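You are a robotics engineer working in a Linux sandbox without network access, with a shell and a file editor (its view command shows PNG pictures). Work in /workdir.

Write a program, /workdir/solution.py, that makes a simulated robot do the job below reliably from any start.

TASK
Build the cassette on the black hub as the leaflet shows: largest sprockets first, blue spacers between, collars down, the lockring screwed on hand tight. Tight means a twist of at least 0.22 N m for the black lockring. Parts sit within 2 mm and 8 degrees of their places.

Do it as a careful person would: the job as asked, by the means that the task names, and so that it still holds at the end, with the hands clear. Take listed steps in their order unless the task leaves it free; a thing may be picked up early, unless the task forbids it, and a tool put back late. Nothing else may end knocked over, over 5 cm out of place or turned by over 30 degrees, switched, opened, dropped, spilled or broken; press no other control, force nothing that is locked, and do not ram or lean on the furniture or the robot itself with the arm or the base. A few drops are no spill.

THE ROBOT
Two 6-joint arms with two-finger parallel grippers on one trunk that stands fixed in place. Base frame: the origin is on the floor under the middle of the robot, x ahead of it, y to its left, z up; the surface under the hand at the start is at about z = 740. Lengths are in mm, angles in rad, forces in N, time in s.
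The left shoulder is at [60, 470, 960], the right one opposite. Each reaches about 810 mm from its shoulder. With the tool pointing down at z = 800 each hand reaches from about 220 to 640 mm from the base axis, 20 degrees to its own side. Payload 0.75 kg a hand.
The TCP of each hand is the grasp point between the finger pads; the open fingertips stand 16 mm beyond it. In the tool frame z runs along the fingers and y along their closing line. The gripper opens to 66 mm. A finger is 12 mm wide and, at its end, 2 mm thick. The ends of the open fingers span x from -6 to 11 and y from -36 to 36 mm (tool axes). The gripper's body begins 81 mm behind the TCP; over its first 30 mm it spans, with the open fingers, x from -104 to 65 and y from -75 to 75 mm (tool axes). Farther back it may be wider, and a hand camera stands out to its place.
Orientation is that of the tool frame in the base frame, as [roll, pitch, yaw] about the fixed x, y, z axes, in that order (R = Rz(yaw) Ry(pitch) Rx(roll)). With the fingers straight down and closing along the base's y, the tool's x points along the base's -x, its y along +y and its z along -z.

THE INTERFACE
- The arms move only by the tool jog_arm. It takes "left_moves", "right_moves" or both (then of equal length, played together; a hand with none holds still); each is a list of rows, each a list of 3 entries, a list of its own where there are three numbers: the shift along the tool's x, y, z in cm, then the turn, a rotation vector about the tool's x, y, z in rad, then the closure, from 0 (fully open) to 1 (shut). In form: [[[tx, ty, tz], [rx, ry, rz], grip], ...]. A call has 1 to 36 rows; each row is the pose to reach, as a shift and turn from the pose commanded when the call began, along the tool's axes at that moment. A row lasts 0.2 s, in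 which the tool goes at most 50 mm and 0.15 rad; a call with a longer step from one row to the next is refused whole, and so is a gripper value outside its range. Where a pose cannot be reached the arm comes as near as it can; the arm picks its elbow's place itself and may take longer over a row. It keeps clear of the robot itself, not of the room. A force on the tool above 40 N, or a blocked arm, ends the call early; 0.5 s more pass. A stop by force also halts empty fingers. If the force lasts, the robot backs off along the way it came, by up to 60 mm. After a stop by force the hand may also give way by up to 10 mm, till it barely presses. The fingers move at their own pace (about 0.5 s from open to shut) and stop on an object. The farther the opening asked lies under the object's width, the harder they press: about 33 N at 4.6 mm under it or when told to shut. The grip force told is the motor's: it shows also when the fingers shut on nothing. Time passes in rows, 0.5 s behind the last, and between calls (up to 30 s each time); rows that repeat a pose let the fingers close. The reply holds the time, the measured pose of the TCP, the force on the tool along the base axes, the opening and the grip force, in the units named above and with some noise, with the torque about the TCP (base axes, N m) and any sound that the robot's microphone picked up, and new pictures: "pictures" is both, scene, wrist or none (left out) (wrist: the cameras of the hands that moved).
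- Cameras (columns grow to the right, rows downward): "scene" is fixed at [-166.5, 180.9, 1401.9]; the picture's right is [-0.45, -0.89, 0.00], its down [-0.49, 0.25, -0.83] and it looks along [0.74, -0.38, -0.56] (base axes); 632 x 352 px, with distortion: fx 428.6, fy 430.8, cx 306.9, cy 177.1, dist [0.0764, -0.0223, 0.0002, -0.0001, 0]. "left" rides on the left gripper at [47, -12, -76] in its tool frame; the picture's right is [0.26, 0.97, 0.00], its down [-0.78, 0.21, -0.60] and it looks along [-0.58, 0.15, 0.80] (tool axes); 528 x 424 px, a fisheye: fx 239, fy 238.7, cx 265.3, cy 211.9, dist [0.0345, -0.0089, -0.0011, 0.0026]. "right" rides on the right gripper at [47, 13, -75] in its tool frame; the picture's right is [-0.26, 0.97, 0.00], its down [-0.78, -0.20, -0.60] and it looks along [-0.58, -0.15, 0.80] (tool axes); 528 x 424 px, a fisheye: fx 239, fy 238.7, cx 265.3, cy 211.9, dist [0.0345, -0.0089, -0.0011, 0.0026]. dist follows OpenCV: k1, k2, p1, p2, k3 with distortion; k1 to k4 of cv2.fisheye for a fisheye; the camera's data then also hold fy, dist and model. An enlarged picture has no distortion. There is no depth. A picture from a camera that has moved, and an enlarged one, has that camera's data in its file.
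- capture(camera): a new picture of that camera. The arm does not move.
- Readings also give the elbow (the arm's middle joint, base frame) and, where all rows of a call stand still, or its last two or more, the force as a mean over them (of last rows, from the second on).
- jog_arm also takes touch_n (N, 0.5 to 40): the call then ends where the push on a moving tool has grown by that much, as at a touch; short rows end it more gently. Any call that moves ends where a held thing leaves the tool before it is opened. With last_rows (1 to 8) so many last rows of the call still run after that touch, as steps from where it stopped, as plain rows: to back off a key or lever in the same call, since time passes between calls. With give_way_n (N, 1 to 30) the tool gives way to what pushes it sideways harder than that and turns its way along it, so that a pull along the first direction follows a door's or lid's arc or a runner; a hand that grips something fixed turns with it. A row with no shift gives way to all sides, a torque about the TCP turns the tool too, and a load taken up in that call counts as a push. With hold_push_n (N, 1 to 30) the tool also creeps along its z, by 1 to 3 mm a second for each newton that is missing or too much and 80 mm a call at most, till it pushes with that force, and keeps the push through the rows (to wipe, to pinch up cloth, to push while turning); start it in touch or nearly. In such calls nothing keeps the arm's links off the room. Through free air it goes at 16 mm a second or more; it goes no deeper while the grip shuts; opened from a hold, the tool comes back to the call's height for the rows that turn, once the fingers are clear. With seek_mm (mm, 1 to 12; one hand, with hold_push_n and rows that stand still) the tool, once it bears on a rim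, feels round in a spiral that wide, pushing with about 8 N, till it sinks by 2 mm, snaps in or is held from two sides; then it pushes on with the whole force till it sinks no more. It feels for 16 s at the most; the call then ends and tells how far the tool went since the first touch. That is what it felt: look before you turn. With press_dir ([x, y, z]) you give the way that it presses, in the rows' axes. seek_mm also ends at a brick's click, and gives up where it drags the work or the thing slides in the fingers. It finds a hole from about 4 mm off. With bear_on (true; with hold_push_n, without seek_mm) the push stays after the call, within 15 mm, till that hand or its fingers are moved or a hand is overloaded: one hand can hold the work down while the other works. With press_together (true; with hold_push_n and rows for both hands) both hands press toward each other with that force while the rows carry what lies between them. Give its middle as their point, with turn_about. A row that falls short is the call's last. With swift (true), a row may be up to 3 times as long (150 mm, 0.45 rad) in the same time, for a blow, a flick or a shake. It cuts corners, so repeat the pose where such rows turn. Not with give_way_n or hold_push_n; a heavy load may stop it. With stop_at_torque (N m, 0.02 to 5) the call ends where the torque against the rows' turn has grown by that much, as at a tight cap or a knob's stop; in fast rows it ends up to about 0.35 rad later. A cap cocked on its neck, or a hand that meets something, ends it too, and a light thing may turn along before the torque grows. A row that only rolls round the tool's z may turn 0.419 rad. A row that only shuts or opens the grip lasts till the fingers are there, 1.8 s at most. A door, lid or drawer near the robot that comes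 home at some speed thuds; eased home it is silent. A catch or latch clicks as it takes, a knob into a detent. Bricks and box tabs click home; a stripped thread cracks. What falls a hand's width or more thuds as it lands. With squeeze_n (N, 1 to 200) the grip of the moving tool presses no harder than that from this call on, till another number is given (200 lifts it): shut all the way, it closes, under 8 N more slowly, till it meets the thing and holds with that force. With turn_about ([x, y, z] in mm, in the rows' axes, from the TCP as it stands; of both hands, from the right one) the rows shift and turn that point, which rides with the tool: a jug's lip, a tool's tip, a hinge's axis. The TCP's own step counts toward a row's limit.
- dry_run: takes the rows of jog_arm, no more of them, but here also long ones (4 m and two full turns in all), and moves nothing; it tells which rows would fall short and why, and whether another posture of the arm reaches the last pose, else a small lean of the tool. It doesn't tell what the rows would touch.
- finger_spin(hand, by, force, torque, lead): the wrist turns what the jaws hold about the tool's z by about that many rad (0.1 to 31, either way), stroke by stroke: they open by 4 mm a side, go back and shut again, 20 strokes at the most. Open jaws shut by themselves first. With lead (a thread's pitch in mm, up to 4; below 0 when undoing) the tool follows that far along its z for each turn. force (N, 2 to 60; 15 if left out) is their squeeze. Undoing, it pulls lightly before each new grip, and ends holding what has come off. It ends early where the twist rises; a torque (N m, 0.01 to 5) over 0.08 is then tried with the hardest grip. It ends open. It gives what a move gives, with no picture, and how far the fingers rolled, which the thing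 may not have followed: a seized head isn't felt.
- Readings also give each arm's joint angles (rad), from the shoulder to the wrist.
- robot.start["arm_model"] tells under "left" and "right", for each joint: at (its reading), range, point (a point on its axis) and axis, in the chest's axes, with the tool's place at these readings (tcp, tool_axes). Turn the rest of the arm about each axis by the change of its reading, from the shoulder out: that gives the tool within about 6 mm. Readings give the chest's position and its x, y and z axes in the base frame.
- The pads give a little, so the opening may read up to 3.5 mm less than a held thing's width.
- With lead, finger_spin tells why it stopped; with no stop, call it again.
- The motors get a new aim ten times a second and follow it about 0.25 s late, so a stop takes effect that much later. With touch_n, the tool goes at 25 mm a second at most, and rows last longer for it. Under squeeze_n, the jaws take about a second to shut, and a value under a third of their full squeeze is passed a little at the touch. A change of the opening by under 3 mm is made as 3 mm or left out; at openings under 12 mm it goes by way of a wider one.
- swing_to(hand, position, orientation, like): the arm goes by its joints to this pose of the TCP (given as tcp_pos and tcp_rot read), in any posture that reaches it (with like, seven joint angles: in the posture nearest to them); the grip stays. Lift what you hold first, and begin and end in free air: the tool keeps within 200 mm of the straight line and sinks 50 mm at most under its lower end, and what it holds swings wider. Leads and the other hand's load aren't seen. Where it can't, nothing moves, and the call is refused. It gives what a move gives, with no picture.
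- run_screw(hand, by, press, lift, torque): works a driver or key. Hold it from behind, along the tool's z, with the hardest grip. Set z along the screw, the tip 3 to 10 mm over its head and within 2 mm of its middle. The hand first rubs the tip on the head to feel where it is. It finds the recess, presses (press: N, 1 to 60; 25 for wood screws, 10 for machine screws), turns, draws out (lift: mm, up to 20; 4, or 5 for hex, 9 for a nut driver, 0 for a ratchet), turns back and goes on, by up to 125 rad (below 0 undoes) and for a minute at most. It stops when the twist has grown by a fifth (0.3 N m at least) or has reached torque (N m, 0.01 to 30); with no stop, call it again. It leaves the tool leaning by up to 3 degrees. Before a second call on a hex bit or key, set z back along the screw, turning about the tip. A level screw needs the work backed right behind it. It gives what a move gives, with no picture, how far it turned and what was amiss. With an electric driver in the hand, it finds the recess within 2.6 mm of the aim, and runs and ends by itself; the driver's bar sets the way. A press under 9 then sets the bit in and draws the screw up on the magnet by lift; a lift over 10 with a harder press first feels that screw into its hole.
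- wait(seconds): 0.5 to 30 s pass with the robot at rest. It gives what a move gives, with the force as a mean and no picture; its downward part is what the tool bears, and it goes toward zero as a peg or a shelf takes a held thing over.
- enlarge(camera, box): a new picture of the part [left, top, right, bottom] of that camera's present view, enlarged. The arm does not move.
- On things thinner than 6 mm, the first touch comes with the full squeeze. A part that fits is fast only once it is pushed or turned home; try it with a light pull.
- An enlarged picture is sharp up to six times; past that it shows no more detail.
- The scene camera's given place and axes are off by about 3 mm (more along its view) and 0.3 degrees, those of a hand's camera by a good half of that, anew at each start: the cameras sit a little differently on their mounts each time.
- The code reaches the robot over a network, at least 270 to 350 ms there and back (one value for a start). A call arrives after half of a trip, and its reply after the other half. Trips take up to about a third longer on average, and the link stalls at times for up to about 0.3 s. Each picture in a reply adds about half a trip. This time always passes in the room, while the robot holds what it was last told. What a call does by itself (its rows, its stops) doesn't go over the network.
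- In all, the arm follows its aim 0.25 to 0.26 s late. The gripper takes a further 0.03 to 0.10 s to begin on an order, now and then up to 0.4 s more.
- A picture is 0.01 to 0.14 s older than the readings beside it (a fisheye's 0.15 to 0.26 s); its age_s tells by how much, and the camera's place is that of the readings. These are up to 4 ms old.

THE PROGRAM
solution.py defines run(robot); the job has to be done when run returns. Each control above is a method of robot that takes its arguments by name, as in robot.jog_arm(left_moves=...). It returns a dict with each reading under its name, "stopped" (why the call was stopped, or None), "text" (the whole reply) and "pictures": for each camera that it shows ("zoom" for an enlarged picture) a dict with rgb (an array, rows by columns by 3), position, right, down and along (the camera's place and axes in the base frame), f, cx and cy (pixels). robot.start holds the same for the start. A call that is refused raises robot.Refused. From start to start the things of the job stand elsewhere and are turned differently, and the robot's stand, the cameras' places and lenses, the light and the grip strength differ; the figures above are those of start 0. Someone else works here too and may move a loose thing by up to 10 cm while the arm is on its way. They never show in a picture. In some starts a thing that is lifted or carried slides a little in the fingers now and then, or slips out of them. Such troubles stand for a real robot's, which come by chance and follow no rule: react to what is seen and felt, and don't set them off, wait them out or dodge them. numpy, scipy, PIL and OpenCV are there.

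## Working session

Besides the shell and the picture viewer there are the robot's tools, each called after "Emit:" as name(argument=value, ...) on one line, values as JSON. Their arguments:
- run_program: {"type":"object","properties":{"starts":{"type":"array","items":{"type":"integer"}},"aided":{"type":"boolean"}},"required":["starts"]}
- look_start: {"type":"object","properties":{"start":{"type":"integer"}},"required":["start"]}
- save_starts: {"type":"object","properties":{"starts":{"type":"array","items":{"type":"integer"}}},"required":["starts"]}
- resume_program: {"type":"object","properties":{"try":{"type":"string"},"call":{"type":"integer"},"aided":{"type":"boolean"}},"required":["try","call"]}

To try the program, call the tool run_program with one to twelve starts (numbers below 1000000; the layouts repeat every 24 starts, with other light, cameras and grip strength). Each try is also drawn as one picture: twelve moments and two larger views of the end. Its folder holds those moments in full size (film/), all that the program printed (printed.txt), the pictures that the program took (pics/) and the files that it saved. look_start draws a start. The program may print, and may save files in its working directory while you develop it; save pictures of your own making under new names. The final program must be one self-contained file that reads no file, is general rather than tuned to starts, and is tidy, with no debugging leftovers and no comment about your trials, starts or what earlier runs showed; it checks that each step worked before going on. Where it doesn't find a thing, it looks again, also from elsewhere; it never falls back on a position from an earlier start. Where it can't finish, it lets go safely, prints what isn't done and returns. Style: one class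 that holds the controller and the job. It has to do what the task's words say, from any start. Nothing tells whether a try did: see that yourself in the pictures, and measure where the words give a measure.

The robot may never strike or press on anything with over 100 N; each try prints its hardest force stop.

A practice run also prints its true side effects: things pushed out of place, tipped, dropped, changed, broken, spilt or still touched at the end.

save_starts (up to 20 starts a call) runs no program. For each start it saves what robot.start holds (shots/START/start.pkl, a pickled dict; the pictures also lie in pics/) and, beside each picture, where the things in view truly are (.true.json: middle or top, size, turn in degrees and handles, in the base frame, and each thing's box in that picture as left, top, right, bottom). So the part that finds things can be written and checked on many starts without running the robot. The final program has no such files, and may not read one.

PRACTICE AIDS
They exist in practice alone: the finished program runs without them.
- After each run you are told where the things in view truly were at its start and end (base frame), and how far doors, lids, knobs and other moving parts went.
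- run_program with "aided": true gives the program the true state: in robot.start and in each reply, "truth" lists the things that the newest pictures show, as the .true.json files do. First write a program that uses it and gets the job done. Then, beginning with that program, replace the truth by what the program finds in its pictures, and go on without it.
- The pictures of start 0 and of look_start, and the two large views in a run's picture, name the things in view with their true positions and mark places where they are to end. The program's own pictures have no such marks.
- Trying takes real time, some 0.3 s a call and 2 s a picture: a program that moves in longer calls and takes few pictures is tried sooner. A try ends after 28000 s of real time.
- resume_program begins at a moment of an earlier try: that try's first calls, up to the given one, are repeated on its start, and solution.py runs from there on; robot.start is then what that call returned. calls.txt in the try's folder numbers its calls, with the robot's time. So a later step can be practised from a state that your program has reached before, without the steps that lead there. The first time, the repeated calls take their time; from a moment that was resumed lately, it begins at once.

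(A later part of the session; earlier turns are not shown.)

```bash
cd /workdir && cat src/m_job.py
```

```text
# ---------------------------------------------------------------- the robot and the job

# How far each joint hangs from its aim at rest, and how far it trails while it moves.
SAG = np.array([0.0, 0.175, 0.11, 0.0, 0.0, 0.0]) * DEG
FRICTION = np.array([0.13, 0.145, 0.09, 0.2, 0.25, 0.2]) * DEG
# Within its friction a joint creeps toward its aim, with these time constants (s).
CREEP = np.array([4.0, 35.0, 6.0, 4.0, 4.0, 4.0])
SHOULDER = np.array([0, 0.1, 0, 0, 0, 0]) * DEG
GOOD_FIT = 0.25  # the share of an outline that a picture has to confirm
STROKE = 55  # degrees that the hand turns to either side when it screws
TIGHT = 0.42  # N m at the wrist at which screwing stops
TIGHT_ENOUGH = 0.29  # N m at the wrist, whose own friction is part of it, for a grip that slips sooner
MEETING_POINT = np.array([340.0, -20.0, 930.0])  # where a part changes hands


class CassetteJob:
    """Holds the robot, what is known about the bench and the arms, and the steps of the job.

    A step that goes wrong raises InterruptedError and is tried again; RuntimeError ends the job."""

    def __init__(self, robot):
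        self.robot = robot
        self.reply = robot.start
        self.errors = {hand: ERROR_MEAN.copy() for hand in SIDE}
        self.places = {}
        self.parts = cassette_parts()
        self.hub = None
        self.random = np.random.default_rng(0)
        self.arms = {}
        for hand in SIDE:
            q = read_joints(hand, robot.start)
            mount = inverse(forward(hand, q)) @ picture_pose(robot.start["pictures"][hand])
            self.arms[hand] = Record(q=q, aim=q, offset=np.zeros(6), closure=0.0, mount=mount, load=None, held=None)

    # ------------------------------------------------------------ moving

    def note(self, reply):
        self.reply = reply
        for hand, arm in self.arms.items():
            arm.q = read_joints(hand, reply)
        return reply

    def tool(self, hand):
        return true_tool(hand, self.arms[hand].q, self.errors[hand])

    def joints(self, hand, T):
        q = true_joints(hand, T, self.errors[hand])
        if joint_margin(q) < 0.03:
            raise InterruptedError(f"a pose is out of the {hand} arm's reach")
        return q

    def opening(self, hand):
        return self.reply[hand + "_opening"]

    def lag_scale(self, hand, q, extra=1.0):
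        """Friction and sag at the shoulder and the elbow grow with the weight that they bear."""
        load = self.arms[hand].load
        torques = weight_torques(hand, q, extra * load.mass if load else 0.0)
        return np.r_[1.0, np.maximum(torques, 1.0), 1.0, 1.0, 1.0]

    def resting_aim(self, hand, q):
        return q - SAG * self.lag_scale(hand, q, 1.6) - self.arms[hand].offset

    def leading_aim(self, hand, q, speed):
        """The aim at which the joints pass q at this speed."""
        band = FRICTION * self.lag_scale(hand, q)
        return self.resting_aim(hand, q) + np.clip(CREEP * speed, -band, band)

    def fix_aim(self, hand, aim):
        """Gives the arm an absolute aim, so that later relative rows start from a known one."""
        T, self.arms[hand].aim = forward(hand, aim), aim
        self.note(self.robot.swing_to(hand=hand, position=T[:3, 3].tolist(), like=np.insert(aim, 2, 0).tolist(),
                                      orientation=Rotation.from_matrix(T[:3, :3]).as_euler("xyz").tolist()))

    def play(self, hand, aims, **options):
        """Sends the arm through these joint aims, with more put between those too far apart for one row."""
        arm, fine = self.arms[hand], []
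        for a, b in zip([arm.aim] + aims, aims):
            step = inverse(forward(hand, a)) @ forward(hand, b)
            count = int(max(np.linalg.norm(step[:3, 3]) / 42, np.linalg.norm(rotvec(step)) / 0.135)) + 1
            fine += [a + (b - a) * (k + 1) / count for k in range(count)]
        for k in range(0, len(fine), 24):
            steps = [inverse(forward(hand, arm.aim)) @ forward(hand, aim) for aim in fine[k:k + 24]]
            rows = [[(step[:3, 3] / 10).tolist(), rotvec(step).tolist(), arm.closure] for step in steps]
            reply = self.note(self.robot.jog_arm(**{hand + "_moves": rows}, **options))
            arm.aim = fine[k:k + 24][-1]
            trouble = reply["stopped"] or next((key for key in reply if "out of reach" in key), None)
            if trouble:
                self.fix_aim(hand, self.resting_aim(hand, arm.q))
            self.check_loads()
            if trouble:
                raise InterruptedError(trouble)

    def check_loads(self):
        for hand, arm in self.arms.items():
            part = arm.load
            if part and self.opening(hand) < 0.25:
                arm.load, part.state = None, "lost"
                part.pose = blend(part.pose, self.tool(hand) @ arm.held, 0.3)
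                raise InterruptedError(f"the {part.name} left the fingers")
            if part:
                part.pose = self.tool(hand) @ arm.held

    def follow(self, hand, path, rest=True):
        """Makes the joints themselves run through path, a pose a row."""
        arm = self.arms[hand]
        speeds = np.diff([arm.q] + path, axis=0) / 0.2
        aims = [self.leading_aim(hand, q, speed) for q, speed in zip([arm.q] + path, [speeds[0], *speeds])]
        self.play(hand, aims + ([aims[-1], self.resting_aim(hand, path[-1])] if rest else []))

    def swing(self, hand, q):
        """Goes to q along a straight line of the joints, starting and ending gently."""
        start = self.arms[hand].q
        poses = [forward(hand, start + (q - start) * share) for share in np.linspace(0, 1, 9)]
        steps = [inverse(a) @ b for a, b in zip(poses, poses[1:])]
        longest = max(max(np.linalg.norm(s[:3, 3]) / 36, np.linalg.norm(rotvec(s)) / 0.125) for s in steps)
        count = int(max(8 * longest, np.abs(q - start).max() / 0.14)) + 1
        shares = np.cumsum(np.r_[0.3, 0.7, np.ones(count - 1), 0.6, 0.25, 0.08])
        self.follow(hand, [start + (q - start) * share / shares[-1] for share in shares])

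    def glide(self, hand, goal, step, rest=True):
        """Takes the tool straight to goal, by so many mm a row."""
        start = self.tool(hand)
        off = inverse(start) @ goal
        count = int(max(np.linalg.norm(off[:3, 3]), 200 * np.linalg.norm(rotvec(off))) / step) + 1
        self.follow(hand, [self.joints(hand, blend(start, goal, (k + 1) / count)) for k in range(count)], rest)

    def creep(self, hand, goal):
        """One step of feedback on the joint readings toward the joints goal; it learns where the joints hang."""
        arm = self.arms[hand]
        before, band = arm.q, FRICTION * self.lag_scale(hand, goal)
        miss = goal - before
        limit = band * np.where(np.abs(miss) > 0.2 * DEG, 0.95, 0.7)
        lead = np.clip(miss * (CREEP - 1) / 3, -limit, limit)
        self.play(hand, [self.resting_aim(hand, goal) + lead])
        arm.offset += np.r_[1, 0, 1, 1, 1, 1] * 0.15 * np.clip((arm.q - before) * CREEP - miss - lead, -band, band)

    def settle(self, hand, goal, point, sideways, heights, lift=0.0, tries=12):
        """Creeps till this point of the tool is within sideways mm of where the pose goal puts it, and within
        heights above that.  With lift, the shoulder alone keeps the tool so many mm higher."""
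        q, aim = self.joints(hand, goal), carry(goal, point)
        rise = carry(true_tool(hand, q - SHOULDER, self.errors[hand]), point) - aim
        for k in range(tries):
            miss = carry(self.tool(hand), point) - aim
            across = np.linalg.norm(miss - rise * miss[2] / rise[2])
            if across < sideways + 0.025 * k and heights[0] < miss[2] < heights[1]:
                break
            self.creep(hand, q - SHOULDER * lift / rise[2])
        say('    settled', k, across, miss[2])  # dev

    def rest(self, hand):
        self.play(hand, [self.resting_aim(hand, self.arms[hand].q)] * 2)

    def grip(self, hand, width, squeeze=200):
        """Opens or shuts the fingers while the arm rests where it is; returns the opening."""
        arm = self.arms[hand]
        arm.closure = float(np.clip(1 - width / OPEN_WIDTH, 0, 1))
        self.play(hand, [self.resting_aim(hand, arm.q)] * 3, squeeze_n=squeeze)
        return self.opening(hand)

    # ------------------------------------------------------------ keeping clear of things

    def body(self, hand, q):
        """Balls that cover the arm at the joints q, with its load."""
        arm = self.arms[hand]
        balls = arm_balls(hand, q, self.errors[hand], self.opening(hand))
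        if not arm.load:
            return balls
        return np.vstack([balls, part_balls(arm.load, true_tool(hand, q, self.errors[hand]) @ arm.held)])

    def things(self, but=None, hub=True):
        """What stands on the bench: the slabs, the parts, and the hub with what is on it."""
        balls = [[[*carry(self.hub, (0, 0, -z)), r] for z, r in ((10, 20), (40, 28), (75, 26), (120, 35)) if hub or z > 99]]
        balls += [part_balls(part, part.pose) for part in self.parts if part is not but
                  and (part.state in ("home", "found") or part.state == "fitted" and hub)]
        return Record(balls=np.vstack(balls), boxes=bench_boxes(self.places, self.parts),
                      front=leaflet_front(self.places, self.parts))

    def obstacles(self, hand):
        return beside(self.things(), self.body(OTHER[hand], self.arms[OTHER[hand]].q))

    def route(self, hand, goal):
        """The stops of the shortest way to the joints goal that keeps clear of things."""
        others, start = self.obstacles(hand), self.arms[hand].q
        ends = [clearance(self.body(hand, q), others) - 3 for q in (start, goal)]

        def shortfall(stops, limit):
            path = [a + (b - a) * share for a, b in zip(stops, stops[1:])
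                    for share in np.linspace(0, 1, 4 + int(np.abs(b - a).max() / 0.05))]
            lack = 0.0
            for q in self.random.permutation(path):
                wanted = min(20, ends[0] + 50 * np.abs(q - start).max(), ends[1] + 50 * np.abs(q - goal).max())
                lack = max(lack, wanted - clearance(self.body(hand, q), others))
                if lack > limit:
                    break
            return lack

        def clear_of(q, up, back):
            return np.clip(q + np.r_[0, -(up + back) / 550, back / 350, 0, 0, 0], *(JOINT_RANGE + (0.1, -0.1)).T)

        moves = [(up, back) for up in (20, 50, 90, 130, 170, 230) for back in (0, 80, 180)]
        middle, park = (start + goal) / 2, self.park_joints(hand)
        vias = [[clear_of(q, *move) for q in via] for move in moves
                for via in ([goal], [start], [middle], [start, goal], [start, middle, goal])]
        vias += [[], [park], [clear_of(start, 80, 0), park, clear_of(goal, 80, 0)]]
        ways = sorted(([start] + via + [goal] for via in vias),
                      key=lambda stops: (0.3 + np.abs(np.diff(stops, axis=0) * (3, 3, 2, 1, 1, 1)).max(1)).sum())
        best, least = ways[0], np.inf
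        for stops in ways:
            lack = shortfall(stops, least)
            if lack < least:
                best, least = stops, lack
            if lack <= 0:
                break
        if least > 0: say('  route lacks', hand, least, len(best), np.array(ends))  # dev
        return best[1:]

    def travel(self, hand, goal):
        self.arms[hand].offset = np.zeros(6)
        if np.abs(goal - self.arms[hand].q).max() > 0.03:
            for q in self.route(hand, goal):
                self.swing(hand, q)

    @staticmethod
    def park_joints(hand):
        return joints_for(hand, shift(300, -420 * SIDE[hand], 1080) @ POINT_DOWN)

    def park(self, hand):
        self.travel(hand, self.park_joints(hand))

    def ease(self, hand, T, others, opening):
        """Up to 1, how comfortably the arm holds the tool at T; below 0 if it cannot."""
        q = true_joints(hand, T, self.errors[hand])
        if joint_margin(q) < 0.15:
            return -1.0
        room = clearance(np.delete(arm_balls(hand, q, self.errors[hand], opening), FINGER_TIPS, 0), others)
        return min(joint_margin(q) / 0.7, room / 15, 1.0) * (1 - 0.05 * (abs(q[3]) + abs(q[5])))

    # ------------------------------------------------------------ looking

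    def look(self, hand):
        arm = self.arms[hand]
        arm.lens = make_view(self.robot.capture(camera=hand)["pictures"][hand], hand, arm.q)
        return self.placed(arm.lens)

    def placed(self, view):
        view.T = true_camera(view, self.errors[view.hand])
        mask_fingers(view, [corners for hand in SIDE for corners in finger_corners(self.tool(hand), self.opening(hand))])
        return view

    def zoom(self, hand, point, radius):
        """An enlarged picture of the ball of this radius about point."""
        arm = self.arms[hand]
        T = self.tool(hand) @ nudged(arm.mount, self.errors[hand][14:20])
        sight = unit(point - T[:3, 3])
        across = unit(np.cross(sight, T[:3, 1]))
        ring = level(np.arange(8) * np.pi / 4)[:, :2] @ [across, np.cross(sight, across)]
        pixels = project(arm.lens, point + radius * ring, T)
        size = np.array(arm.lens.rgb.shape[1::-1])
        box = np.r_[np.clip(pixels.min(0), 0, size - 40), np.clip(pixels.max(0), 40, size)]
        picture = self.robot.enlarge(camera=hand, box=[int(round(v)) for v in box])["pictures"]["zoom"]
        return self.placed(make_view(picture, hand, arm.q, arm.lens.balance))

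    def camera_joints(self, hand, point, sight, distance, above, step):
        """All joints that put the camera so far from point, looking along sight, with point above the picture's middle."""
        sight = unit(sight)
        across = unit(np.cross(sight, (0.3, 0.2, 0.1)))
        eye = pose(np.c_[across, np.cross(sight, across), sight], point - distance * sight)
        to_tool = turn((-above, 0, 0)) @ inverse(self.arms[hand].mount)
        options = [true_joints(hand, eye @ turn_z(angle * DEG) @ to_tool, self.errors[hand]) for angle in range(0, 360, step)]
        return [q for q in options if joint_margin(q) > 0.12 and abs(q[3]) < 2]

    def viewpoint(self, hand, point, sights, distance):
        """Joints at which the camera looks at point along one of these sights, the earlier ones preferred."""
        others, now, options = self.obstacles(hand), self.arms[hand].q, []
        for k, sight in enumerate(sights):
            for q in self.camera_joints(hand, point, sight, distance, 22 * DEG, 15):
                room = clearance(self.body(hand, q), others)
                if joint_margin(q) > 0.2 and room > 15:
                    options.append((q, min(joint_margin(q), 0.55) + min(room, 35) / 100 - 0.3 * k / len(sights)
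                                    - 0.06 * np.abs(q - now).max()))
        return max(options, key=second, default=(None, 0))[0]

    def aim_camera(self, hand, point, sights, distance):
        q = self.viewpoint(hand, point, sights, distance)
        if q is None:
            raise InterruptedError(f"the {hand} camera has no room to look")
        self.travel(hand, q)

    @staticmethod
    def slant_sights(hand, point, lean, first=0):
        out = outward(hand, point)
        return [lean * level(out + (first + a) * DEG) - UP for a in (0, 30, -30, 60, -60, 100, -100)]

    # ------------------------------------------------------------ finding the things on the bench

    def overview(self, names):
        """Looks over the bench, from one place after another, till one picture shows these slabs."""
        for x, y, z in ((350, -140, 1080), (400, -60, 1120), (330, -220, 1100), (300, -100, 1150)):
            self.swing("right", self.joints("right", shift(x, y, z) @ POINT_DOWN))
            view = self.look("right")
            places = find_slabs([view])
            if all(name in places for name in names):
                return view, places
        raise InterruptedError("the boards and the hub's foot are not all to be seen")

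    def survey(self):
        """Finds the board, the holder and the hub's foot, and calibrates each arm on them."""
        self.swing("left", self.park_joints("left"))
        view, self.places = self.overview(SLABS)
        views = [view]
        adjust_bench(views, self.places, self.errors, (12, 8, 5, 3))
        for hand, name in (("right", "board"), ("left", "holder")):
            point = np.r_[(self.places["foot"][:2] + self.places[name][:2]) / 2, TABLE_Z]
            out = level(outward(hand, point))
            side = np.cross(UP, out) * SIDE[hand]
            for lean, sideways, distance, roll in ((0.3, 0, 340, 0), (0.5, 0.5, 340, 1.3), (1.1, 0, 340, 0.2),
                                                   (0.5, -0.5, 340, -1.3), (0.15, 0, 300, -2.2)):
                options = self.camera_joints(hand, point, lean * out + sideways * side - UP, distance, 18 * DEG, 6)
                if options:
                    self.swing(hand, min(options, key=lambda q: abs(q[5] - roll) + 0.4 * abs(q[3])))
                    views.append(self.look(hand))
                    align_view(views[-1], self.places)
                    counts = adjust_bench(views, self.places, self.errors, (8, 4, 2.5))
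            self.swing(hand, self.park_joints(hand))
            say('survey', hand, [tuple(c.values()) for c in counts])  # dev
            own = [count for view, count in zip(views, counts) if view.hand == hand]
            if sum(count[name] >= 15 and count["foot"] >= 8 for count in own) < 3:
                raise InterruptedError(f"the pictures of the {name} do not agree")
        for name in ("board", "holder"):
            self.put_slab(name, self.places[name])

    def put_slab(self, name, place):
        self.places[name] = place
        for part in self.parts:
            if part.slab == name and part.state == "home":
                part.pose = slab_pose(place) @ part.home

    def find_slab(self, name):
        """Looks for a slab that is no longer where it was."""
        for hand in SIDE:
            self.park(hand)
        view, places = self.overview([name])
        old = self.places[name]
        place = np.r_[places[name][:2], old[2] + wrap(places[name][2] - old[2], np.pi)]
        self.put_slab(name, fit_slab(view, name, place))
        say('slab', name, self.places[name] - old)  # dev

    def find_hub(self):
        """Measures the top of the freehub and the direction of its ribs."""
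        self.hub = slab_pose(self.places["foot"]) @ shift(0, 0, HUB_HEIGHT)
        top = self.hub[:3, 3]
        rounds, ribs = hub_outlines()
        for first in (0, 40, -40):
            self.aim_camera("right", top, self.slant_sights("right", top, 0.75, first), 150)
            view = self.zoom("right", top - 10 * UP, 36)
            T = match(view, rounds, deeper(view, self.hub, np.arange(-9, 9.1, 1.5)), 10)
            T = match(view, ribs, [T @ turn_z(k * DEG) for k in range(-20, 20, 2)], 0.4)
            T, share = refine([view], np.vstack([rounds, ribs]), T, [2, 2, 2, 0, 0, 0.05])
            say('hub', T[:3, 3], (inverse(self.hub) @ T)[:3, 3], rotvec(inverse(self.hub) @ T) / DEG, share)  # dev
            if share > 0.45:
                self.hub = T
                return
        raise InterruptedError("the freehub is not to be seen over its foot")

    def see_hub(self, view, covers):
        """The hub's pose as this view shows it behind these covers and the parts on it, and how well it fits."""
        view.covers = covers + [part_cover(part, part.pose) for part in self.parts if part.state == "fitted"][-3:]
        outline = np.vstack(hub_outlines())
        T = match(view, outline, deeper(view, self.hub, np.arange(-6, 6.1, 2)), 9)
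        return refine([view], outline, T, [2, 2, 2, 0.001, 0.001, 0.001])
```

```bash
cd /workdir && sed -n 1,290p src/n_job.py
```

```text
    # ------------------------------------------------------------ searching for a part

    def search_zoom(self, part, hand, point, margin):
        """An enlarged picture about point, without the other parts."""
        view = self.zoom(hand, point, part.radius + margin)
        for other in self.parts:
            if other is not part and other.state in ("home", "found"):
                mask_part(view, other)
        return view

    def look_from(self, point, sights, distance):
        """The hand whose camera can look at point along one of its sights, and its joints; the other hand parks."""
        for hand in sorted(SIDE, key=lambda hand: np.linalg.norm(point - shoulder(hand))):
            self.park(OTHER[hand])
            q = self.viewpoint(hand, point, sights(hand), distance)
            if q is not None:
                return hand, q
        return None, None

    def sightings(self, part):
        """Views and poses that may show the part: on the hub and all over the bench, each place from three sides."""
        last, top = part.pose[:3, 3], self.hub[:3, 3]
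        cells = [np.array([x, y, TABLE_Z + 5.0]) for x in range(-140, 141, 70) for y in range(-140, 141, 70)
                 if np.hypot(x, y) < 160]
        stations = [np.r_[last[:2], 0]] + [np.array([x, y, 0]) for x in (320, 560) for y in range(-500, 301, 200)]
        areas = [([top - 20 * UP], 190)] + [([station + cell for cell in cells], 280) for station in stations]
        visits = [(np.linalg.norm((np.mean(points, 0) - last)[:2]) + 130 * k, points, distance, lean, first)
                  for points, distance in areas for k, (lean, first) in enumerate(((0.3, 0), (0.7, 70), (0.7, -70)))]
        for _, points, distance, lean, first in sorted(visits, key=lambda visit: visit[0]):
            middle = np.mean(points, 0)
            hand, q = self.look_from(middle, lambda hand: self.slant_sights(hand, middle, lean, first)
                                     + self.slant_sights(hand, middle, lean + 0.4), distance)
            for point in sorted(points, key=lambda point: np.linalg.norm(point - last)) if hand else []:
                self.park(OTHER[hand])
                self.travel(hand, q)
                view = self.search_zoom(part, hand, point + 15 * UP, 50)
                T, share = spot(view, part, point, 45)
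                say('  spot', point, T[:3, 3], T[:3, 2], share)  # dev
                keep(view, 'spot', part, T)  # dev
                if share > GOOD_FIT + 0.03:
                    yield view, T

    def confirm(self, part, first_view, T):
        """The part's pose in a nearer picture from another side, or None if that does not show it."""
        centre, normal = T[:3, 3], T[:3, 2]
        before = unit(centre - first_view.T[:3, 3])
        sights = [unit(lean * level(a * DEG) - UP) for lean in (0.3, 0.65, 1.1) for a in range(0, 360, 30)]
        sights = sorted((sight for sight in sights if sight @ before < 0.93 and abs(sight @ normal) > 0.45),
                        key=lambda sight: abs(abs(sight @ normal) - 0.85) + 0.5 * sight[2])
        hand, q = self.look_from(centre, lambda hand: sights, 180)
        if hand is None:
            return T
        self.travel(hand, q)
        view = self.search_zoom(part, hand, centre, 16)
        T, share = max((close_in(view, part, guess) for guess in (T, mirrored(first_view, T))), key=second)
        say('  confirm', T[:3, 3], T[:3, 2], share)  # dev
        keep(view, 'confirm', part, T)  # dev
        return T if share > GOOD_FIT + 0.05 else None

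    def search(self, part):
        """Finds a part that was dropped or moved."""
        for view, rough in self.sightings(part):
            T = self.confirm(part, view, rough)
            if T is None:
                continue
            part.state, part.pose, part.tried = "found", T, []
            on_hub = inverse(self.hub) @ T
            if (np.linalg.norm(on_hub[:2, 3]) < 4 and abs(on_hub[2, 2]) > 0.995
                    and on_hub[2, 3] - part.height / 2 < max(-3, part.bottom + 2)):
                self.count_as_fitted(part, 40 * DEG * round(np.arctan2(on_hub[1, 0], on_hub[0, 0]) / (40 * DEG)))
            return
        raise RuntimeError(f"the {part.name} is nowhere to be seen")

    # ------------------------------------------------------------ picking a part up

    def best_heading(self, part, T):
        """The turn about the hub, in steps of one spline, that suits the grasp T best, with its ease."""
        others, opening = self.things(part, hub=False), 10 if part.hand == "left" else 2 * part.radius
        turns = [(a, self.ease(part.hand, self.hub @ shift(0, 0, -5) @ turn_z(a) @ T, others, opening))
                 for a in np.arange(0, 360, 40 if part.teeth else 10) * DEG]
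        above = shift(0, 0, self.hover_gap(part) + 12 + part.height / 2)
        return max(((a, ease) for a, ease in turns if ease > 0 and joint_margin(
            true_joints(part.hand, self.hub @ above @ turn_z(a) @ T, self.errors[part.hand])) > 0.08),
            key=second, default=(0.0, -1.0))

    def best_grasp(self, part, where, hand, grasps, others, least=0.0):
        """The grasp that suits the hand best, both with the part at where and at the hub, and its score."""
        best, detour = None, 0.1 if hand == part.hand else 0.2
        for grasp in grasps:
            T, own = where @ grasp.T, grasp.own and hand == part.hand
            worth = grasp.worth * 0.3 ** sum(alike(T, U, 25) for U in part.tried)
            if worth * (1.2 if own else detour) <= least:
                continue
            here = self.ease(hand, T, others, grasp.spread)
            if worth * here * (1.2 if own else detour) <= least:
                continue
            tips = finger_points(T @ shift(0, 0, -2.2 * grasp.press), (grasp.width, grasp.spread))
            here = min(here, self.ease(hand, T @ shift(0, 0, -grasp.back), others, grasp.spread),
                       clearance(tips, others) / 2.5)
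            score = worth * here * detour
            if own and worth * here * 1.2 > least:
                grasp.at_hub = grasp.at_hub or self.best_heading(part, grasp.T)[1]
                score = max(score, worth * (min(here, grasp.at_hub) + 0.2 * here * grasp.at_hub))
            if score > least:
                best, least = grasp, score
                grasp.here = here  # dev
        return best, least

    def look_close(self, part, hand, grasp):
        """Measures the part from beside the place where the fingers start toward it.  False if it is not there."""
        ready, others = part.pose @ grasp.T @ shift(0, 0, -grasp.back), self.obstacles(hand)
        poses = [ready, ready @ shift(15, 0, -15)]
        if grasp.kind == "face":
            poses = [ready @ shift(0, SIDE[hand] * y, -back) for y in (90, -110, 60, -80) for back in (0, 30)]
        eases = [min(self.ease(hand, T, others, grasp.spread), 0.4) - 0.03 * k for k, T in enumerate(poses)]
        for k in np.argsort(eases)[::-1][:2]:
            if eases[k] < -0.2 and grasp.kind == "face":
                break
            self.travel(hand, self.joints(hand, poses[k]))
            view = self.zoom(hand, part.pose[:3, 3], part.radius + 12)
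            guesses = [part.pose]
            if part.state == "held":
                held = self.arms[OTHER[hand]].held
                guesses += [part.pose @ inverse(held) @ pivoted(held, a * DEG) for a in range(-45, 46, 10)]
            guesses = [T for guess in guesses for T in deeper(view, guess, (0, -5, 5, -10, 10))]
            tilt = 0.05 if part.state != "home" else 0.002 if part.slab == "board" else 0.01
            found, share = find_part(view, part, guesses, 13, 20, [2, 2, 2, tilt, tilt])
            say('  close', (inverse(part.pose) @ found)[:3, 3], rotvec(inverse(part.pose) @ found) / DEG, share)  # dev
            keep(view, 'close', part, found)  # dev
            if share > GOOD_FIT:
                if part.state == "home":
                    self.put_slab(part.slab, self.places[part.slab] + np.r_[(found - part.pose)[:2, 3], 0])
                if part.state == "held":
                    self.arms[OTHER[hand]].held = inverse(self.tool(OTHER[hand])) @ found
                part.pose = found
                return True
        return False

    def take(self, part, hand, planned, others):
        """Moves the open fingers onto the part, near the pose planned, and shuts them."""
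        near = [grasp for grasp in part.grasps if alike(part.pose @ grasp.T, planned, 25)]
        arm, grasp = self.arms[hand], self.best_grasp(part, part.pose, hand, near, others)[0]
        if grasp is None:
            raise InterruptedError(f"there is no room to grip the {part.name} as planned")
        say('  take', hand, grasp.kind, grasp.own, grasp.press, grasp.worth, grasp.here, grasp.at_hub)  # dev
        goal = part.pose @ grasp.T
        part.tried.append(goal)
        if abs(self.opening(hand) - grasp.spread) > 3:
            self.grip(hand, grasp.spread)
        self.glide(hand, goal @ shift(0, 0, -grasp.back), 12)
        self.glide(hand, goal @ shift(0, 0, -3 - grasp.press), 4)
        if grasp.press:
            self.settle(hand, goal, (0, 0, FINGER_END), 0.7, (3, 7), 5)
        self.settle(hand, goal, (0, 0, FINGER_END), 0.7, (-2, 2) if grasp.kind == "face" else (-0.6, 0.6))
        opening = self.grip(hand, 0)
        say('  gripped', opening, self.reply[hand + '_gripper_force'], (inverse(goal) @ self.tool(hand))[:3, 3], self.reply[hand + '_ft_force'])  # dev
        if not 0.6 * grasp.width - 0.8 < opening < grasp.width + 4:
            self.let_go(hand, grasp.spread, grasp.back)
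            raise InterruptedError(f"the fingers missed the {part.name}")
        arm.load, arm.held = part, inverse(self.tool(hand)) @ part.pose
        part.state, part.holder, part.grasp, part.tried, part.tries = "held", hand, grasp, [], 0

    def let_go(self, hand, opening, back):
        self.arms[hand].load = None
        self.grip(hand, opening)
        self.glide(hand, self.tool(hand) @ shift(0, 0, -back), 4)

    def fetch(self, part):
        """Picks the part up from where it rests."""
        for looked_again in (False, True):
            hand, grasp, score = None, None, 0.0
            for other in (part.hand, OTHER[part.hand]):
                better, score = self.best_grasp(part, part.pose, other, part.grasps, self.things(part), score)
                hand, grasp = (other, better) if better else (hand, grasp)
            if grasp is None:
                part.state = "lost"
                raise InterruptedError(f"there is no room to grip the {part.name}")
            say('  grasp', hand, grasp.kind, grasp.own, grasp.press, grasp.worth, grasp.here, grasp.at_hub, score)  # dev
            planned = part.pose @ grasp.T
            part.tried.append(planned)
            self.park(OTHER[hand])
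            self.grip(hand, grasp.spread)
            seen = self.look_close(part, hand, grasp)
            part.tried.pop()
            if seen:
                break
            if looked_again or part.state == "found":
                part.state = "lost"
                raise InterruptedError(f"the {part.name} is not in its place")
            self.find_slab(part.slab)
        rise = 30 if part.state == "home" and part.slab == "board" else 55
        self.take(part, hand, planned, self.things(part))
        self.lift(hand, rise)

    def lift(self, hand, rise):
        """Raises the tool, and draws it in as far as the arm's reach asks."""
        inward = -level(outward(hand, self.tool(hand)[:3, 3]))
        goals = [pose(p=rise * UP + step * inward) @ self.tool(hand) for step in (0, 10, 25)]
        self.glide(hand, max(goals, key=lambda T: min(0.1, joint_margin(true_joints(hand, T, self.errors[hand])))), 6)

    # ------------------------------------------------------------ changing hands

    def can_slide(self, part):
        """Whether the part is held so that it can be slid on the hub."""
        tool = inverse(self.arms[part.holder].held)
        tips = carry(tool, [(x, 0, FINGER_END) for x in np.linspace(*FINGER_EDGES, 5)])
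        bore_free = part.hand == "right" or np.linalg.norm(tips[:, :2], axis=1).min() > 19
        return part.holder == part.hand and part.grasp.own and bore_free and self.best_heading(part, tool)[1] > 0

    def beside_hand(self, part, hand, q):
        return beside(self.things(), arm_balls(hand, q, self.errors[hand], self.opening(hand)))

    def hand_over(self, part):
        """Passes the part to the other hand, in the air between the arms."""
        giver, taker = part.holder, OTHER[part.holder]
        arm, given, things = self.arms[giver], part.grasp, self.things()
        grasps = [grasp for grasp in part.grasps if grasp.own and taker == part.hand or grasp.kind == "face"]
        plan, score = None, 0.0
        for R in Rotation.random(500, self.random).as_matrix():
            T = pose(R, MEETING_POINT) @ inverse(arm.held)
            if self.ease(giver, T, things, self.opening(giver)) > 0.55:
                q = self.joints(giver, T)
                grasp, score = self.best_grasp(part, T @ arm.held, taker, grasps, self.beside_hand(part, giver, q), score)
                plan, score = ((q, grasp), 1.1 * score) if grasp else (plan, score)
        if plan is None:
            raise InterruptedError(f"the {part.name} cannot change hands")
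        q, grasp = plan
        say('  meeting', taker, grasp.kind, grasp.own, grasp.worth, grasp.here, grasp.at_hub, score, q / DEG)  # dev
        self.park(taker)
        self.grip(taker, grasp.spread)
        self.travel(giver, q)
        self.rest(giver)
        planned = part.pose @ grasp.T
        if not self.look_close(part, taker, grasp):
            raise InterruptedError(f"the {part.name} is not to be seen in the fingers")
        self.take(part, taker, planned, self.beside_hand(part, giver, arm.q))
        self.let_go(giver, given.spread, given.back)
        self.park(giver)

    def put_down(self, part):
        """Lays the held part on a free place of the bench, as flat as the grasp allows."""
        hand, things, options = part.holder, self.things(), []
        tool = inverse(self.arms[hand].held)
        for R in Rotation.random(3000, self.random).as_matrix():
            height = part.radius * np.hypot(*R[2, :2]) + part.height / 2
            T = pose(R, (self.random.uniform(270, 420), self.random.uniform(-350, 250), TABLE_Z + height + 1))
            if (self.ease(hand, T @ tool, things, self.opening(hand)) > 0.4
                    and clearance(part_balls(part, shift(0, 0, 25) @ T) + (0, 0, 0, 15), things) > 0):
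                options.append((T @ tool, -height))
        if not options:
            raise RuntimeError(f"there is no room to put the {part.name} down")
        goal = max(options, key=second)[0]
        self.park(OTHER[hand])
        self.travel(hand, self.joints(hand, shift(0, 0, 25) @ goal))
        self.glide(hand, goal, 2)
        part.state = "lost"
        self.let_go(hand, part.grasp.spread, part.grasp.back)

    # ------------------------------------------------------------ sliding a part on

    @staticmethod
    def hover_gap(part):
        """How far over the hub's top the held part leaves the camera a view of it."""
        return 30 if part.kind == "lockring" else 14

    def over_hub(self, part, gap):
        """The tool's pose that holds the part in line with the splines, its underside gap mm over the hub's top."""
        return part.target @ shift(0, 0, gap + part.height / 2) @ inverse(self.arms[part.hand].held)

    def offset(self, part):
        """Where the middle of the held part's underside is, from the hub's top."""
        return carry(inverse(part.target) @ self.tool(part.hand) @ self.arms[part.hand].held, (0, 0, -part.height / 2))

    def measure_held(self, part, reach):
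        """Finds the held part and the hub in one picture of the right camera."""
        arm, tool = self.arms[part.hand], self.tool(part.hand)
        guess = tool @ arm.held
        centre = guess[:3, 3] - (14 if part.kind == "lockring" else 4) * UP
        view = self.zoom("right", centre, max(part.radius + 5 + reach / 2, 34))
        view.covers = [hub_cover(self.hub)]
        T, share = find_part(view, part, deeper(view, guess, (-2, 0, 2)), reach, 4, [2, 2, 2, 0.01, 0.01])
        if share < 0.4 or part.teeth and reach > 5:
            say('    wide', share)  # dev
            pivots = [0] if part.hand == "left" else range(-20, 21, 10)
            guesses = [U for a in pivots for U in deeper(view, tool @ pivoted(arm.held, a * DEG), (-5, 0, 5))]
            T, share = max((T, share), find_part(view, part, guesses, 15, 20, [3, 3, 3, 0.05, 0.05]), key=second)
        hub, hub_share = self.see_hub(view, [part_cover(part, T)])
        keep(view, 'held', part, T, hub)  # dev
        say('  held', (inverse(guess) @ T)[:3, 3], rotvec(inverse(guess) @ T) / DEG, share, 'hub', hub[:3, 3] - self.hub[:3, 3], hub_share)  # dev
```

```bash
cd /workdir && sed -n 291,570p src/n_job.py; cat src/z_dev.py src/zz_probe.py
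```

```text
        if share < GOOD_FIT:
            raise InterruptedError(f"the {part.name} is not to be seen in the fingers")
        arm.held = inverse(tool) @ T
        hub = hub if hub_share > 0.3 else part.target @ turn_z(-part.heading)
        part.heading += 40 * DEG * round(rotvec(inverse(part.target) @ T)[2] / (40 * DEG))
        part.target = hub @ turn_z(part.heading)
        say('       off', self.offset(part), rotvec(inverse(part.target) @ T) / DEG)  # dev
        return hub_share > 0.3

    def bring(self, part):
        """Carries the part over the hub and measures both."""
        hand, gap = part.hand, self.hover_gap(part)
        self.park(OTHER[hand])
        for first in (0, 90):
            part.heading = self.best_heading(part, inverse(self.arms[hand].held))[0]
            part.target = self.hub @ turn_z(part.heading)
            self.travel(hand, self.joints(hand, self.over_hub(part, gap + 12)))
            self.glide(hand, self.over_hub(part, gap), 3)
            if hand == "left":
                top = self.hub[:3, 3]
                self.aim_camera("right", top + 5 * UP, [-UP] + self.slant_sights("right", top, 0.15, first), 150)
            if self.measure_held(part, 10):
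                return
        raise InterruptedError("the freehub is not to be seen")

    def line_up(self, part):
        hand, middle = part.hand, self.arms[part.hand].held[:3, 3]
        self.glide(hand, self.over_hub(part, 8), 2)
        self.settle(hand, self.over_hub(part, 0), middle, 0.8, (2, 9), 5, 6)
        self.rest(hand)
        self.measure_held(part, 3)
        self.settle(hand, self.over_hub(part, -0.5), middle, 0.3, (0.5, 6), 3, 18)

    def press(self, part, depth, shifts):
        """Lowers the part by the shoulder alone till it would be depth mm deep, through these (x, y, twist) shifts."""
        hand, held = part.hand, self.arms[part.hand].held
        touch = self.over_hub(part, -0.5)
        higher = true_tool(hand, self.joints(hand, touch) - SHOULDER, self.errors[hand])
        sink = SHOULDER / (higher @ held - touch @ held)[2, 3]
        start, aims = -self.offset(part)[2], []
        for k, (x, y, twist) in enumerate(shifts):
            T = part.target @ shift(x, y, part.height / 2 - 0.5) @ turn_z(twist) @ inverse(held)
            q = self.joints(hand, T) + sink * (min(start + k + 1, depth) - 0.5)
            aims.append(self.leading_aim(hand, q, SHOULDER * 10))
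        self.play(hand, aims)
        say('  pressed', self.offset(part), self.reply[hand + '_ft_force'], self.opening(hand))  # dev

    def release_level(self, part):
        """How deep the held part's underside can go before the fingers meet the parts below."""
        if part.hand == "left":
            return part.release
        tips = carry(inverse(self.arms["right"].held), [(x, 0, FINGER_END) for x in FINGER_EDGES])
        return part.bottom + max(0.0, -part.height / 2 - tips[:, 2].min())

    def entered(self, part):
        """Whether the held part is past the chamfers at the top of the hub."""
        return self.offset(part)[2] < max(-3.0, self.release_level(part) + 0.9)

    def enter(self, part):
        """Presses the part onto the splines, with small circles if it does not go by itself."""
        self.press(part, 8, [(0, 0, 0)] * 12)
        centre, angles = np.zeros(2), np.arange(1, 13) * np.pi / 5
        fade = np.minimum(1, np.arange(11, -1, -1) / 2)
        for radius in (1.0, 1.5, 2.0):
            if self.entered(part):
                break
            centre = 0.7 * centre - 2 * self.offset(part)[:2]
            circle_shifts = centre + radius * fade[:, None] * level(angles)[:, :2]
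            self.press(part, 8, np.c_[circle_shifts, fade * radius * DEG * np.sin(2 * angles)])
        self.measure_held(part, 3)
        return self.entered(part) and np.linalg.norm(self.offset(part)[:2]) < 1.5

    def slide_on(self, part):
        hand = part.hand
        self.bring(part)
        mark(self, 'brought ' + part.name)  # dev
        if not self.can_slide(part):
            raise InterruptedError(f"the {part.name} has slid in the fingers")
        for _ in range(3):
            self.line_up(part)
            if self.enter(part):
                break
        else:
            raise InterruptedError(f"the {part.name} does not go onto the hub")
        if self.offset(part)[2] > self.release_level(part) + 1.5:
            self.glide(hand, self.over_hub(part, self.release_level(part) + 0.5), 1.5, rest=False)
            say('  lowered', self.release_level(part), self.offset(part), self.reply[hand + '_ft_force'])  # dev
        depth, width = self.offset(part)[2], self.opening(hand)
        self.count_as_fitted(part, part.heading)
        if hand == "left":
            self.let_go(hand, width + 8, 72 - part.grip)
        else:
            self.arms[hand].load = None
            self.grip(hand, width + 12)
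            self.glide(hand, shift(0, 0, 14 - depth) @ self.tool(hand), 4)

    def count_as_fitted(self, part, heading):
        part.state, part.pose = "fitted", self.hub @ turn_z(heading) @ shift(0, 0, part.bottom + part.height / 2)

    def height_over_seat(self, part):
        """How far the highest side of the part on the hub is above its seat; None if the part cannot be made out."""
        top = self.hub[:3, 3]
        view = self.zoom("right", top + part.bottom * UP / 2, max(part.radius + 8, 38))
        hub, hub_share = self.see_hub(view, [])
        hub = hub if hub_share > 0.3 else self.hub
        view.covers = [hub_cover(hub)]
        seat = hub @ inverse(self.hub) @ part.pose
        guesses = [shift(0, 0, z) @ seat for z in np.arange(-1, 2 - part.bottom)]
        T, share = find_part(view, part, guesses, 0.3, 1, [0.4, 0.4, 2, 0.05, 0.05])
        keep(view, 'seat', part, T, hub)  # dev
        off = inverse(seat) @ T
        say('  seat', off[:3, 3], rotvec(off) / DEG, share, 'hub', hub[:3, 3] - self.hub[:3, 3], hub_share)  # dev
        return off[2, 3] + 17 * np.linalg.norm(rotvec(off)[:2]) if share > 0.2 else None

    def push_down(self, part):
        """Pushes the part to its seat with the fingertips astride the hub."""
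        top = self.hub[:3, 3]
        astride = pose(p=top) @ turn_z(outward("right", top)) @ pinch(14, 0, 0)
        self.park("left")
        self.grip("right", 39)
        self.travel("right", self.joints("right", shift(0, 0, 25) @ astride))
        self.glide("right", shift(0, 0, 8) @ astride, 3)
        self.settle("right", shift(0, 0, 6) @ astride, (0, 0, FINGER_END), 0.5, (-1, 3))
        self.glide("right", shift(0, 0, part.bottom + part.height - 4) @ astride, 1)
        self.glide("right", shift(0, 0, 14) @ astride, 4)

    def check_seat(self, part):
        """Makes sure that the part is on the hub and all the way down."""
        top = self.hub[:3, 3]
        for attempt, first in enumerate((0, 50, -50, 0)):
            if attempt or part.hand == "left":
                self.park("left")
                self.aim_camera("right", top - 10 * UP, self.slant_sights("right", top, 0.6, first), 150)
            height = self.height_over_seat(part)
            if height is not None and height < (4.5 if part.kind == "spacer" else 1.5):
                return
            if height is not None and attempt in (1, 2):
                self.push_down(part)
        part.state = "lost"
        raise InterruptedError(f"the {part.name} is not on its seat")

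    # ------------------------------------------------------------ screwing the lockring on

    def see_lockring(self, ring):
        """Measures the lockring on the hub; returns the height of its middle over the top of the freehub."""
        view = self.zoom("right", ring.pose[:3, 3], 30)
        T, share = find_part(view, ring, deeper(view, ring.pose, (-2, 0, 2)), 5, 0, [2, 2, 2, 0.01, 0.01])
        keep(view, 'ring', ring, T)  # dev
        say('  ring', (inverse(self.hub) @ T)[:3, 3], T[:3, 2], share)  # dev
        if share < GOOD_FIT:
            ring.state = "lost"
            raise InterruptedError("the lockring is not to be seen on the hub")
        ring.pose = T
        return T[2, 3] - self.hub[2, 3]

    def round_lockring(self, ring, angle, lift=0.0):
        """The tool across the lockring's head, turned by angle degrees from the way that the arm points."""
        middle = ring.pose[:3, 3]
        return pose(p=middle + lift * UP) @ turn_z(outward("right", middle) + angle * DEG) @ pinch(14, 6.0, 1.5)

    def sweep(self, ring, start, end, lift, rest=True):
        """Turns the tool about the hub's axis; returns the twist that the wrist then feels (N m)."""
        angles = np.linspace(start, end, int(abs(end - start) / 7) + 2)[1:]
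        self.follow("right", [self.joints("right", self.round_lockring(ring, a, lift)) for a in angles], rest)
        return -np.dot(self.reply["right_moment"], self.tool("right")[:3, 2])

    def tighten(self, ring):
        """Runs the lockring down with a light grip, which slips at the end, then twists it home with a firm one."""
        if np.linalg.norm(self.tool("right")[:2, 3] - ring.pose[:2, 3]) > 15 or self.opening("right") < 45:
            self.park("left")
            self.grip("right", 52)
            self.travel("right", self.joints("right", self.round_lockring(ring, 0, 25)))
        self.glide("right", self.round_lockring(ring, 0), 3)
        self.sweep(ring, 0, STROKE, 0)
        heights, lift, firm = [], 0.0, False
        for stroke in range(24):
            if stroke % 3 == 0 or firm:
                heights.append(self.see_lockring(ring))
            if stroke > 8 and heights[-1] > max(heights[0] - 0.7, 3.2):
                ring.state = "found"
                raise InterruptedError("the lockring's thread has not taken")
            lift += 0.6 * (self.round_lockring(ring, STROKE) - self.tool("right"))[2, 3]
            self.settle("right", self.round_lockring(ring, STROKE), (0, 0, FINGER_END), 1.5, (-1.2, 1.5))
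            if abs(self.grip("right", 0, 200 if firm else 20) - 2 * ring.radius + 1) > 2.5:
                raise InterruptedError("the fingers missed the lockring")
            angle, twists = STROKE, [0.0]
            while angle > -STROKE and twists[-1] < TIGHT:
                step = 4 if firm else 2 * STROKE
                twists.append(self.sweep(ring, angle, angle - step, lift - 1.5, rest=False))
                angle -= step
            say('  stroke', stroke, firm, np.array(twists), self.reply['right_ft_force'][2], self.reply['right_gripper_force'])  # dev
            self.grip("right", 52)
            if firm and (twists[-1] >= TIGHT or np.sort(twists)[-3] >= TIGHT_ENOUGH):
                self.glide("right", self.round_lockring(ring, angle, 20), 4)
                if self.see_lockring(ring) > 3.2:
                    raise RuntimeError("the lockring is tight before it is down")
                return
            self.sweep(ring, angle, STROKE, lift)
            firm = twists[-1] > 0.17 or heights[-1] < 1.6
        raise InterruptedError("the lockring does not get tight")

    # ------------------------------------------------------------ the job

    def mount(self, part):
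        """Takes one part from whatever state it is in to its place."""
        if part.state == "held":
            part.tries += 1
            if part.tries > 2:
                self.put_down(part)
        if part.state == "lost":
            self.search(part)
        if part.state in ("home", "found"):
            self.fetch(part)
        for _ in range(3):
            if part.state == "held" and not self.can_slide(part):
                self.hand_over(part)
        if part.state == "held":
            self.slide_on(part)
        if part.kind == "lockring":
            self.tighten(part)
        else:
            self.check_seat(part)
        mark(self, 'done ' + part.name)  # dev

    def back_off(self):
        """Frees the hands after a trouble: an empty one opens and draws back, one that holds a part lifts it."""
        for hand, arm in sorted(self.arms.items(), key=lambda item: item[1].load is not None):
            if arm.load:
                self.lift(hand, 15 + max(0.0, 10 - carry(inverse(self.hub), arm.load.pose[:3, 3])[2])
                          * (np.linalg.norm((arm.load.pose - self.hub)[:2, 3]) < 20))
            elif self.tool(hand)[2, 3] < 1000:
                self.let_go(hand, max(self.opening(hand) + 12 * (arm.closure == 1), 12), 30)

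    def insist(self, attempts, step, *arguments):
        for attempt in range(attempts):
            try:
                if attempt:
                    with suppress(InterruptedError):
                        self.back_off()
                return step(*arguments)
            except (InterruptedError, self.robot.Refused) as trouble:
                print("Trouble:", trouble)
                say("TROUBLE", trouble)  # dev
                reason = trouble
        raise RuntimeError(reason)

    def clear_hands(self):
        for hand, arm in self.arms.items():
            if arm.load:
                self.put_down(arm.load)
            self.park(hand)

    def build(self):
        done = 0
        try:
            for hand in SIDE:
                self.fix_aim(hand, self.arms[hand].q)
            self.insist(4, self.survey)
            self.insist(4, self.find_hub)
            mark(self, 'surveyed')  # dev
            for part in self.parts:
                self.insist(12, self.mount, part)
                done += 1
            print("The cassette is built and its lockring is tight.")
        except RuntimeError as reason:
            print(f"Not done, because {reason}. Still to fit:", ", ".join(part.name for part in self.parts[done:]))
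        if self.hub is not None:
            with suppress(RuntimeError):
                self.insist(3, self.clear_hands)


def run(robot):
    CassetteJob(robot).build()


import pickle, traceback, time
np.set_printoptions(linewidth=200, suppress=True, precision=2)
LOG = []
OUT = open('dev.txt', 'w')
def say(*a):
    print(*[round(float(x), 2) if isinstance(x, (float, np.floating)) else x for x in a], file=OUT, flush=True)
class Spy:
    def __init__(self, robot):
        self._r = robot; self.start = robot.start; self.Refused = robot.Refused; self.n = 0
    def __getattr__(self, name):
        def call(**k):
            r = getattr(self._r, name)(**k); self.n += 1
            LOG.append((name, k, {a: b for a, b in r.items() if a not in ('text', 'pictures')}))
            if r.get('stopped') or any('reach' in a for a in r): say('call', self.n, name, 't', r.get('t'), 'STOP', r.get('stopped'), [(a, r[a]) for a in r if 'reach' in a], r.get('left_tcp_pos'), r.get('right_tcp_pos'))
            if r.get('heard'): say('call', self.n, 'heard', r['heard'])
            return r
        return call
VIEWS = []
T0 = time.time()
def keep(view, tag, part=None, T=None, hub=None):
    d = next((d for d in VIEWS[::-1] if d['id'] == id(view)), None)
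    if d is not None: d.update(tag=tag, part=part and part.name, fit=T, hub=hub, covers=view.covers, guess=None if part is None else part.pose)
def mark(job, name):
    say('##', name, 'call', job.robot.n, 't', job.reply.get('t'), 'real', int(time.time() - T0))
    state = {k: v for k, v in vars(job).items() if k != 'robot' and not callable(v)}
    state['reply'] = {k: v for k, v in job.reply.items() if k != 'pictures'}
    state['arms'] = {h: Record(**vars(a)) for h, a in job.arms.items()}
    for a in state['arms'].values():
        if hasattr(a, 'lens'): a.lens = Record(**{**vars(a.lens), 'rgb': np.zeros(a.lens.rgb.shape, bool)[..., :1], 'free': None, 'maps': None})
    pickle.dump(state, open('state_%d.pkl' % job.robot.n, 'wb'))
def dev(job_steps, resume=None):
    def run(robot):
        if resume:
            job = CassetteJob.__new__(CassetteJob); vars(job).update(pickle.load(open('/workdir/runs/%s/state_%d.pkl' % resume, 'rb')))
            job.robot = Spy(robot); job.robot.n = resume[1]
        else:
            job = CassetteJob(Spy(robot))
        def placed(v, _f=job.placed):
            v = _f(v); d = {k: x for k, x in vars(v).items() if k not in ('free', 'maps')}; d['rgb'] = np.clip(v.rgb * v.balance + 0.5, 0, 255).astype('u1'); d['call'] = job.robot.n
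            d['tools'] = {h: job.tool(h) for h in SIDE}; d['open'] = {h: job.reply[h + '_opening'] for h in SIDE}; d['id'] = id(v)
            VIEWS.append(d); return v
        job.placed = placed
        try:
            job_steps(job)
        except Exception:
            print(traceback.format_exc()[-1500:]); say('CRASH', traceback.format_exc()[-1500:])
        say('## end call', job.robot.n, 't', job.reply.get('t'), 'real', int(time.time() - T0))
        pickle.dump(dict(log=LOG, views=VIEWS, errors=job.errors, places=job.places, hub=job.hub), open('log.pkl', 'wb'))
    return run
run = dev(CassetteJob.build)
def probe(job):
    rng=np.random.default_rng(int(job.robot.start['left_tcp_pos'][0]*10)+1)
    plan={p.name:rng.choice(['early','high']) for p in job.parts}
    lift,swing=job.lift,job.swing
    def drop(hand,how):
        part=job.arms[hand].load; del plan[part.name]; say('## drop',part.name,how,part.pose[:3,3])
        job.grip(hand,min(66,job.opening(hand)+20)); job.glide(hand,shift(0,0,25)@job.tool(hand),8); job.grip(hand,0)
    def lift2(hand,rise):
        part=job.arms[hand].load
        if part and plan.get(part.name)=='early':
            lift(hand,rng.uniform(30,60)); drop(hand,'early')
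        lift(hand,rise)
    def swing2(hand,q):
        arm=job.arms[hand]
        if arm.load and plan.get(arm.load.name)=='high':
            swing(hand,arm.q+(q-arm.q)*rng.uniform(0.15,0.6)); drop(hand,'high')
        swing(hand,q)
    job.lift,job.swing=lift2,swing2
    for hand in SIDE: job.fix_aim(hand, job.arms[hand].q)
    job.insist(4,job.survey); job.insist(4,job.find_hub)
    for k,part in enumerate(job.parts):
        try: job.insist(5,job.mount,part)
        except RuntimeError as e:
            say('## GAVE UP',part.name,e,part.state)
            job.insist(3,job.clear_hands)
            if part.state!='fitted':
                part.state='found'
                for later in job.parts[k+1:-1]: later.bottom-=part.height
    job.insist(3,job.clear_hands)
run=dev(probe)
```

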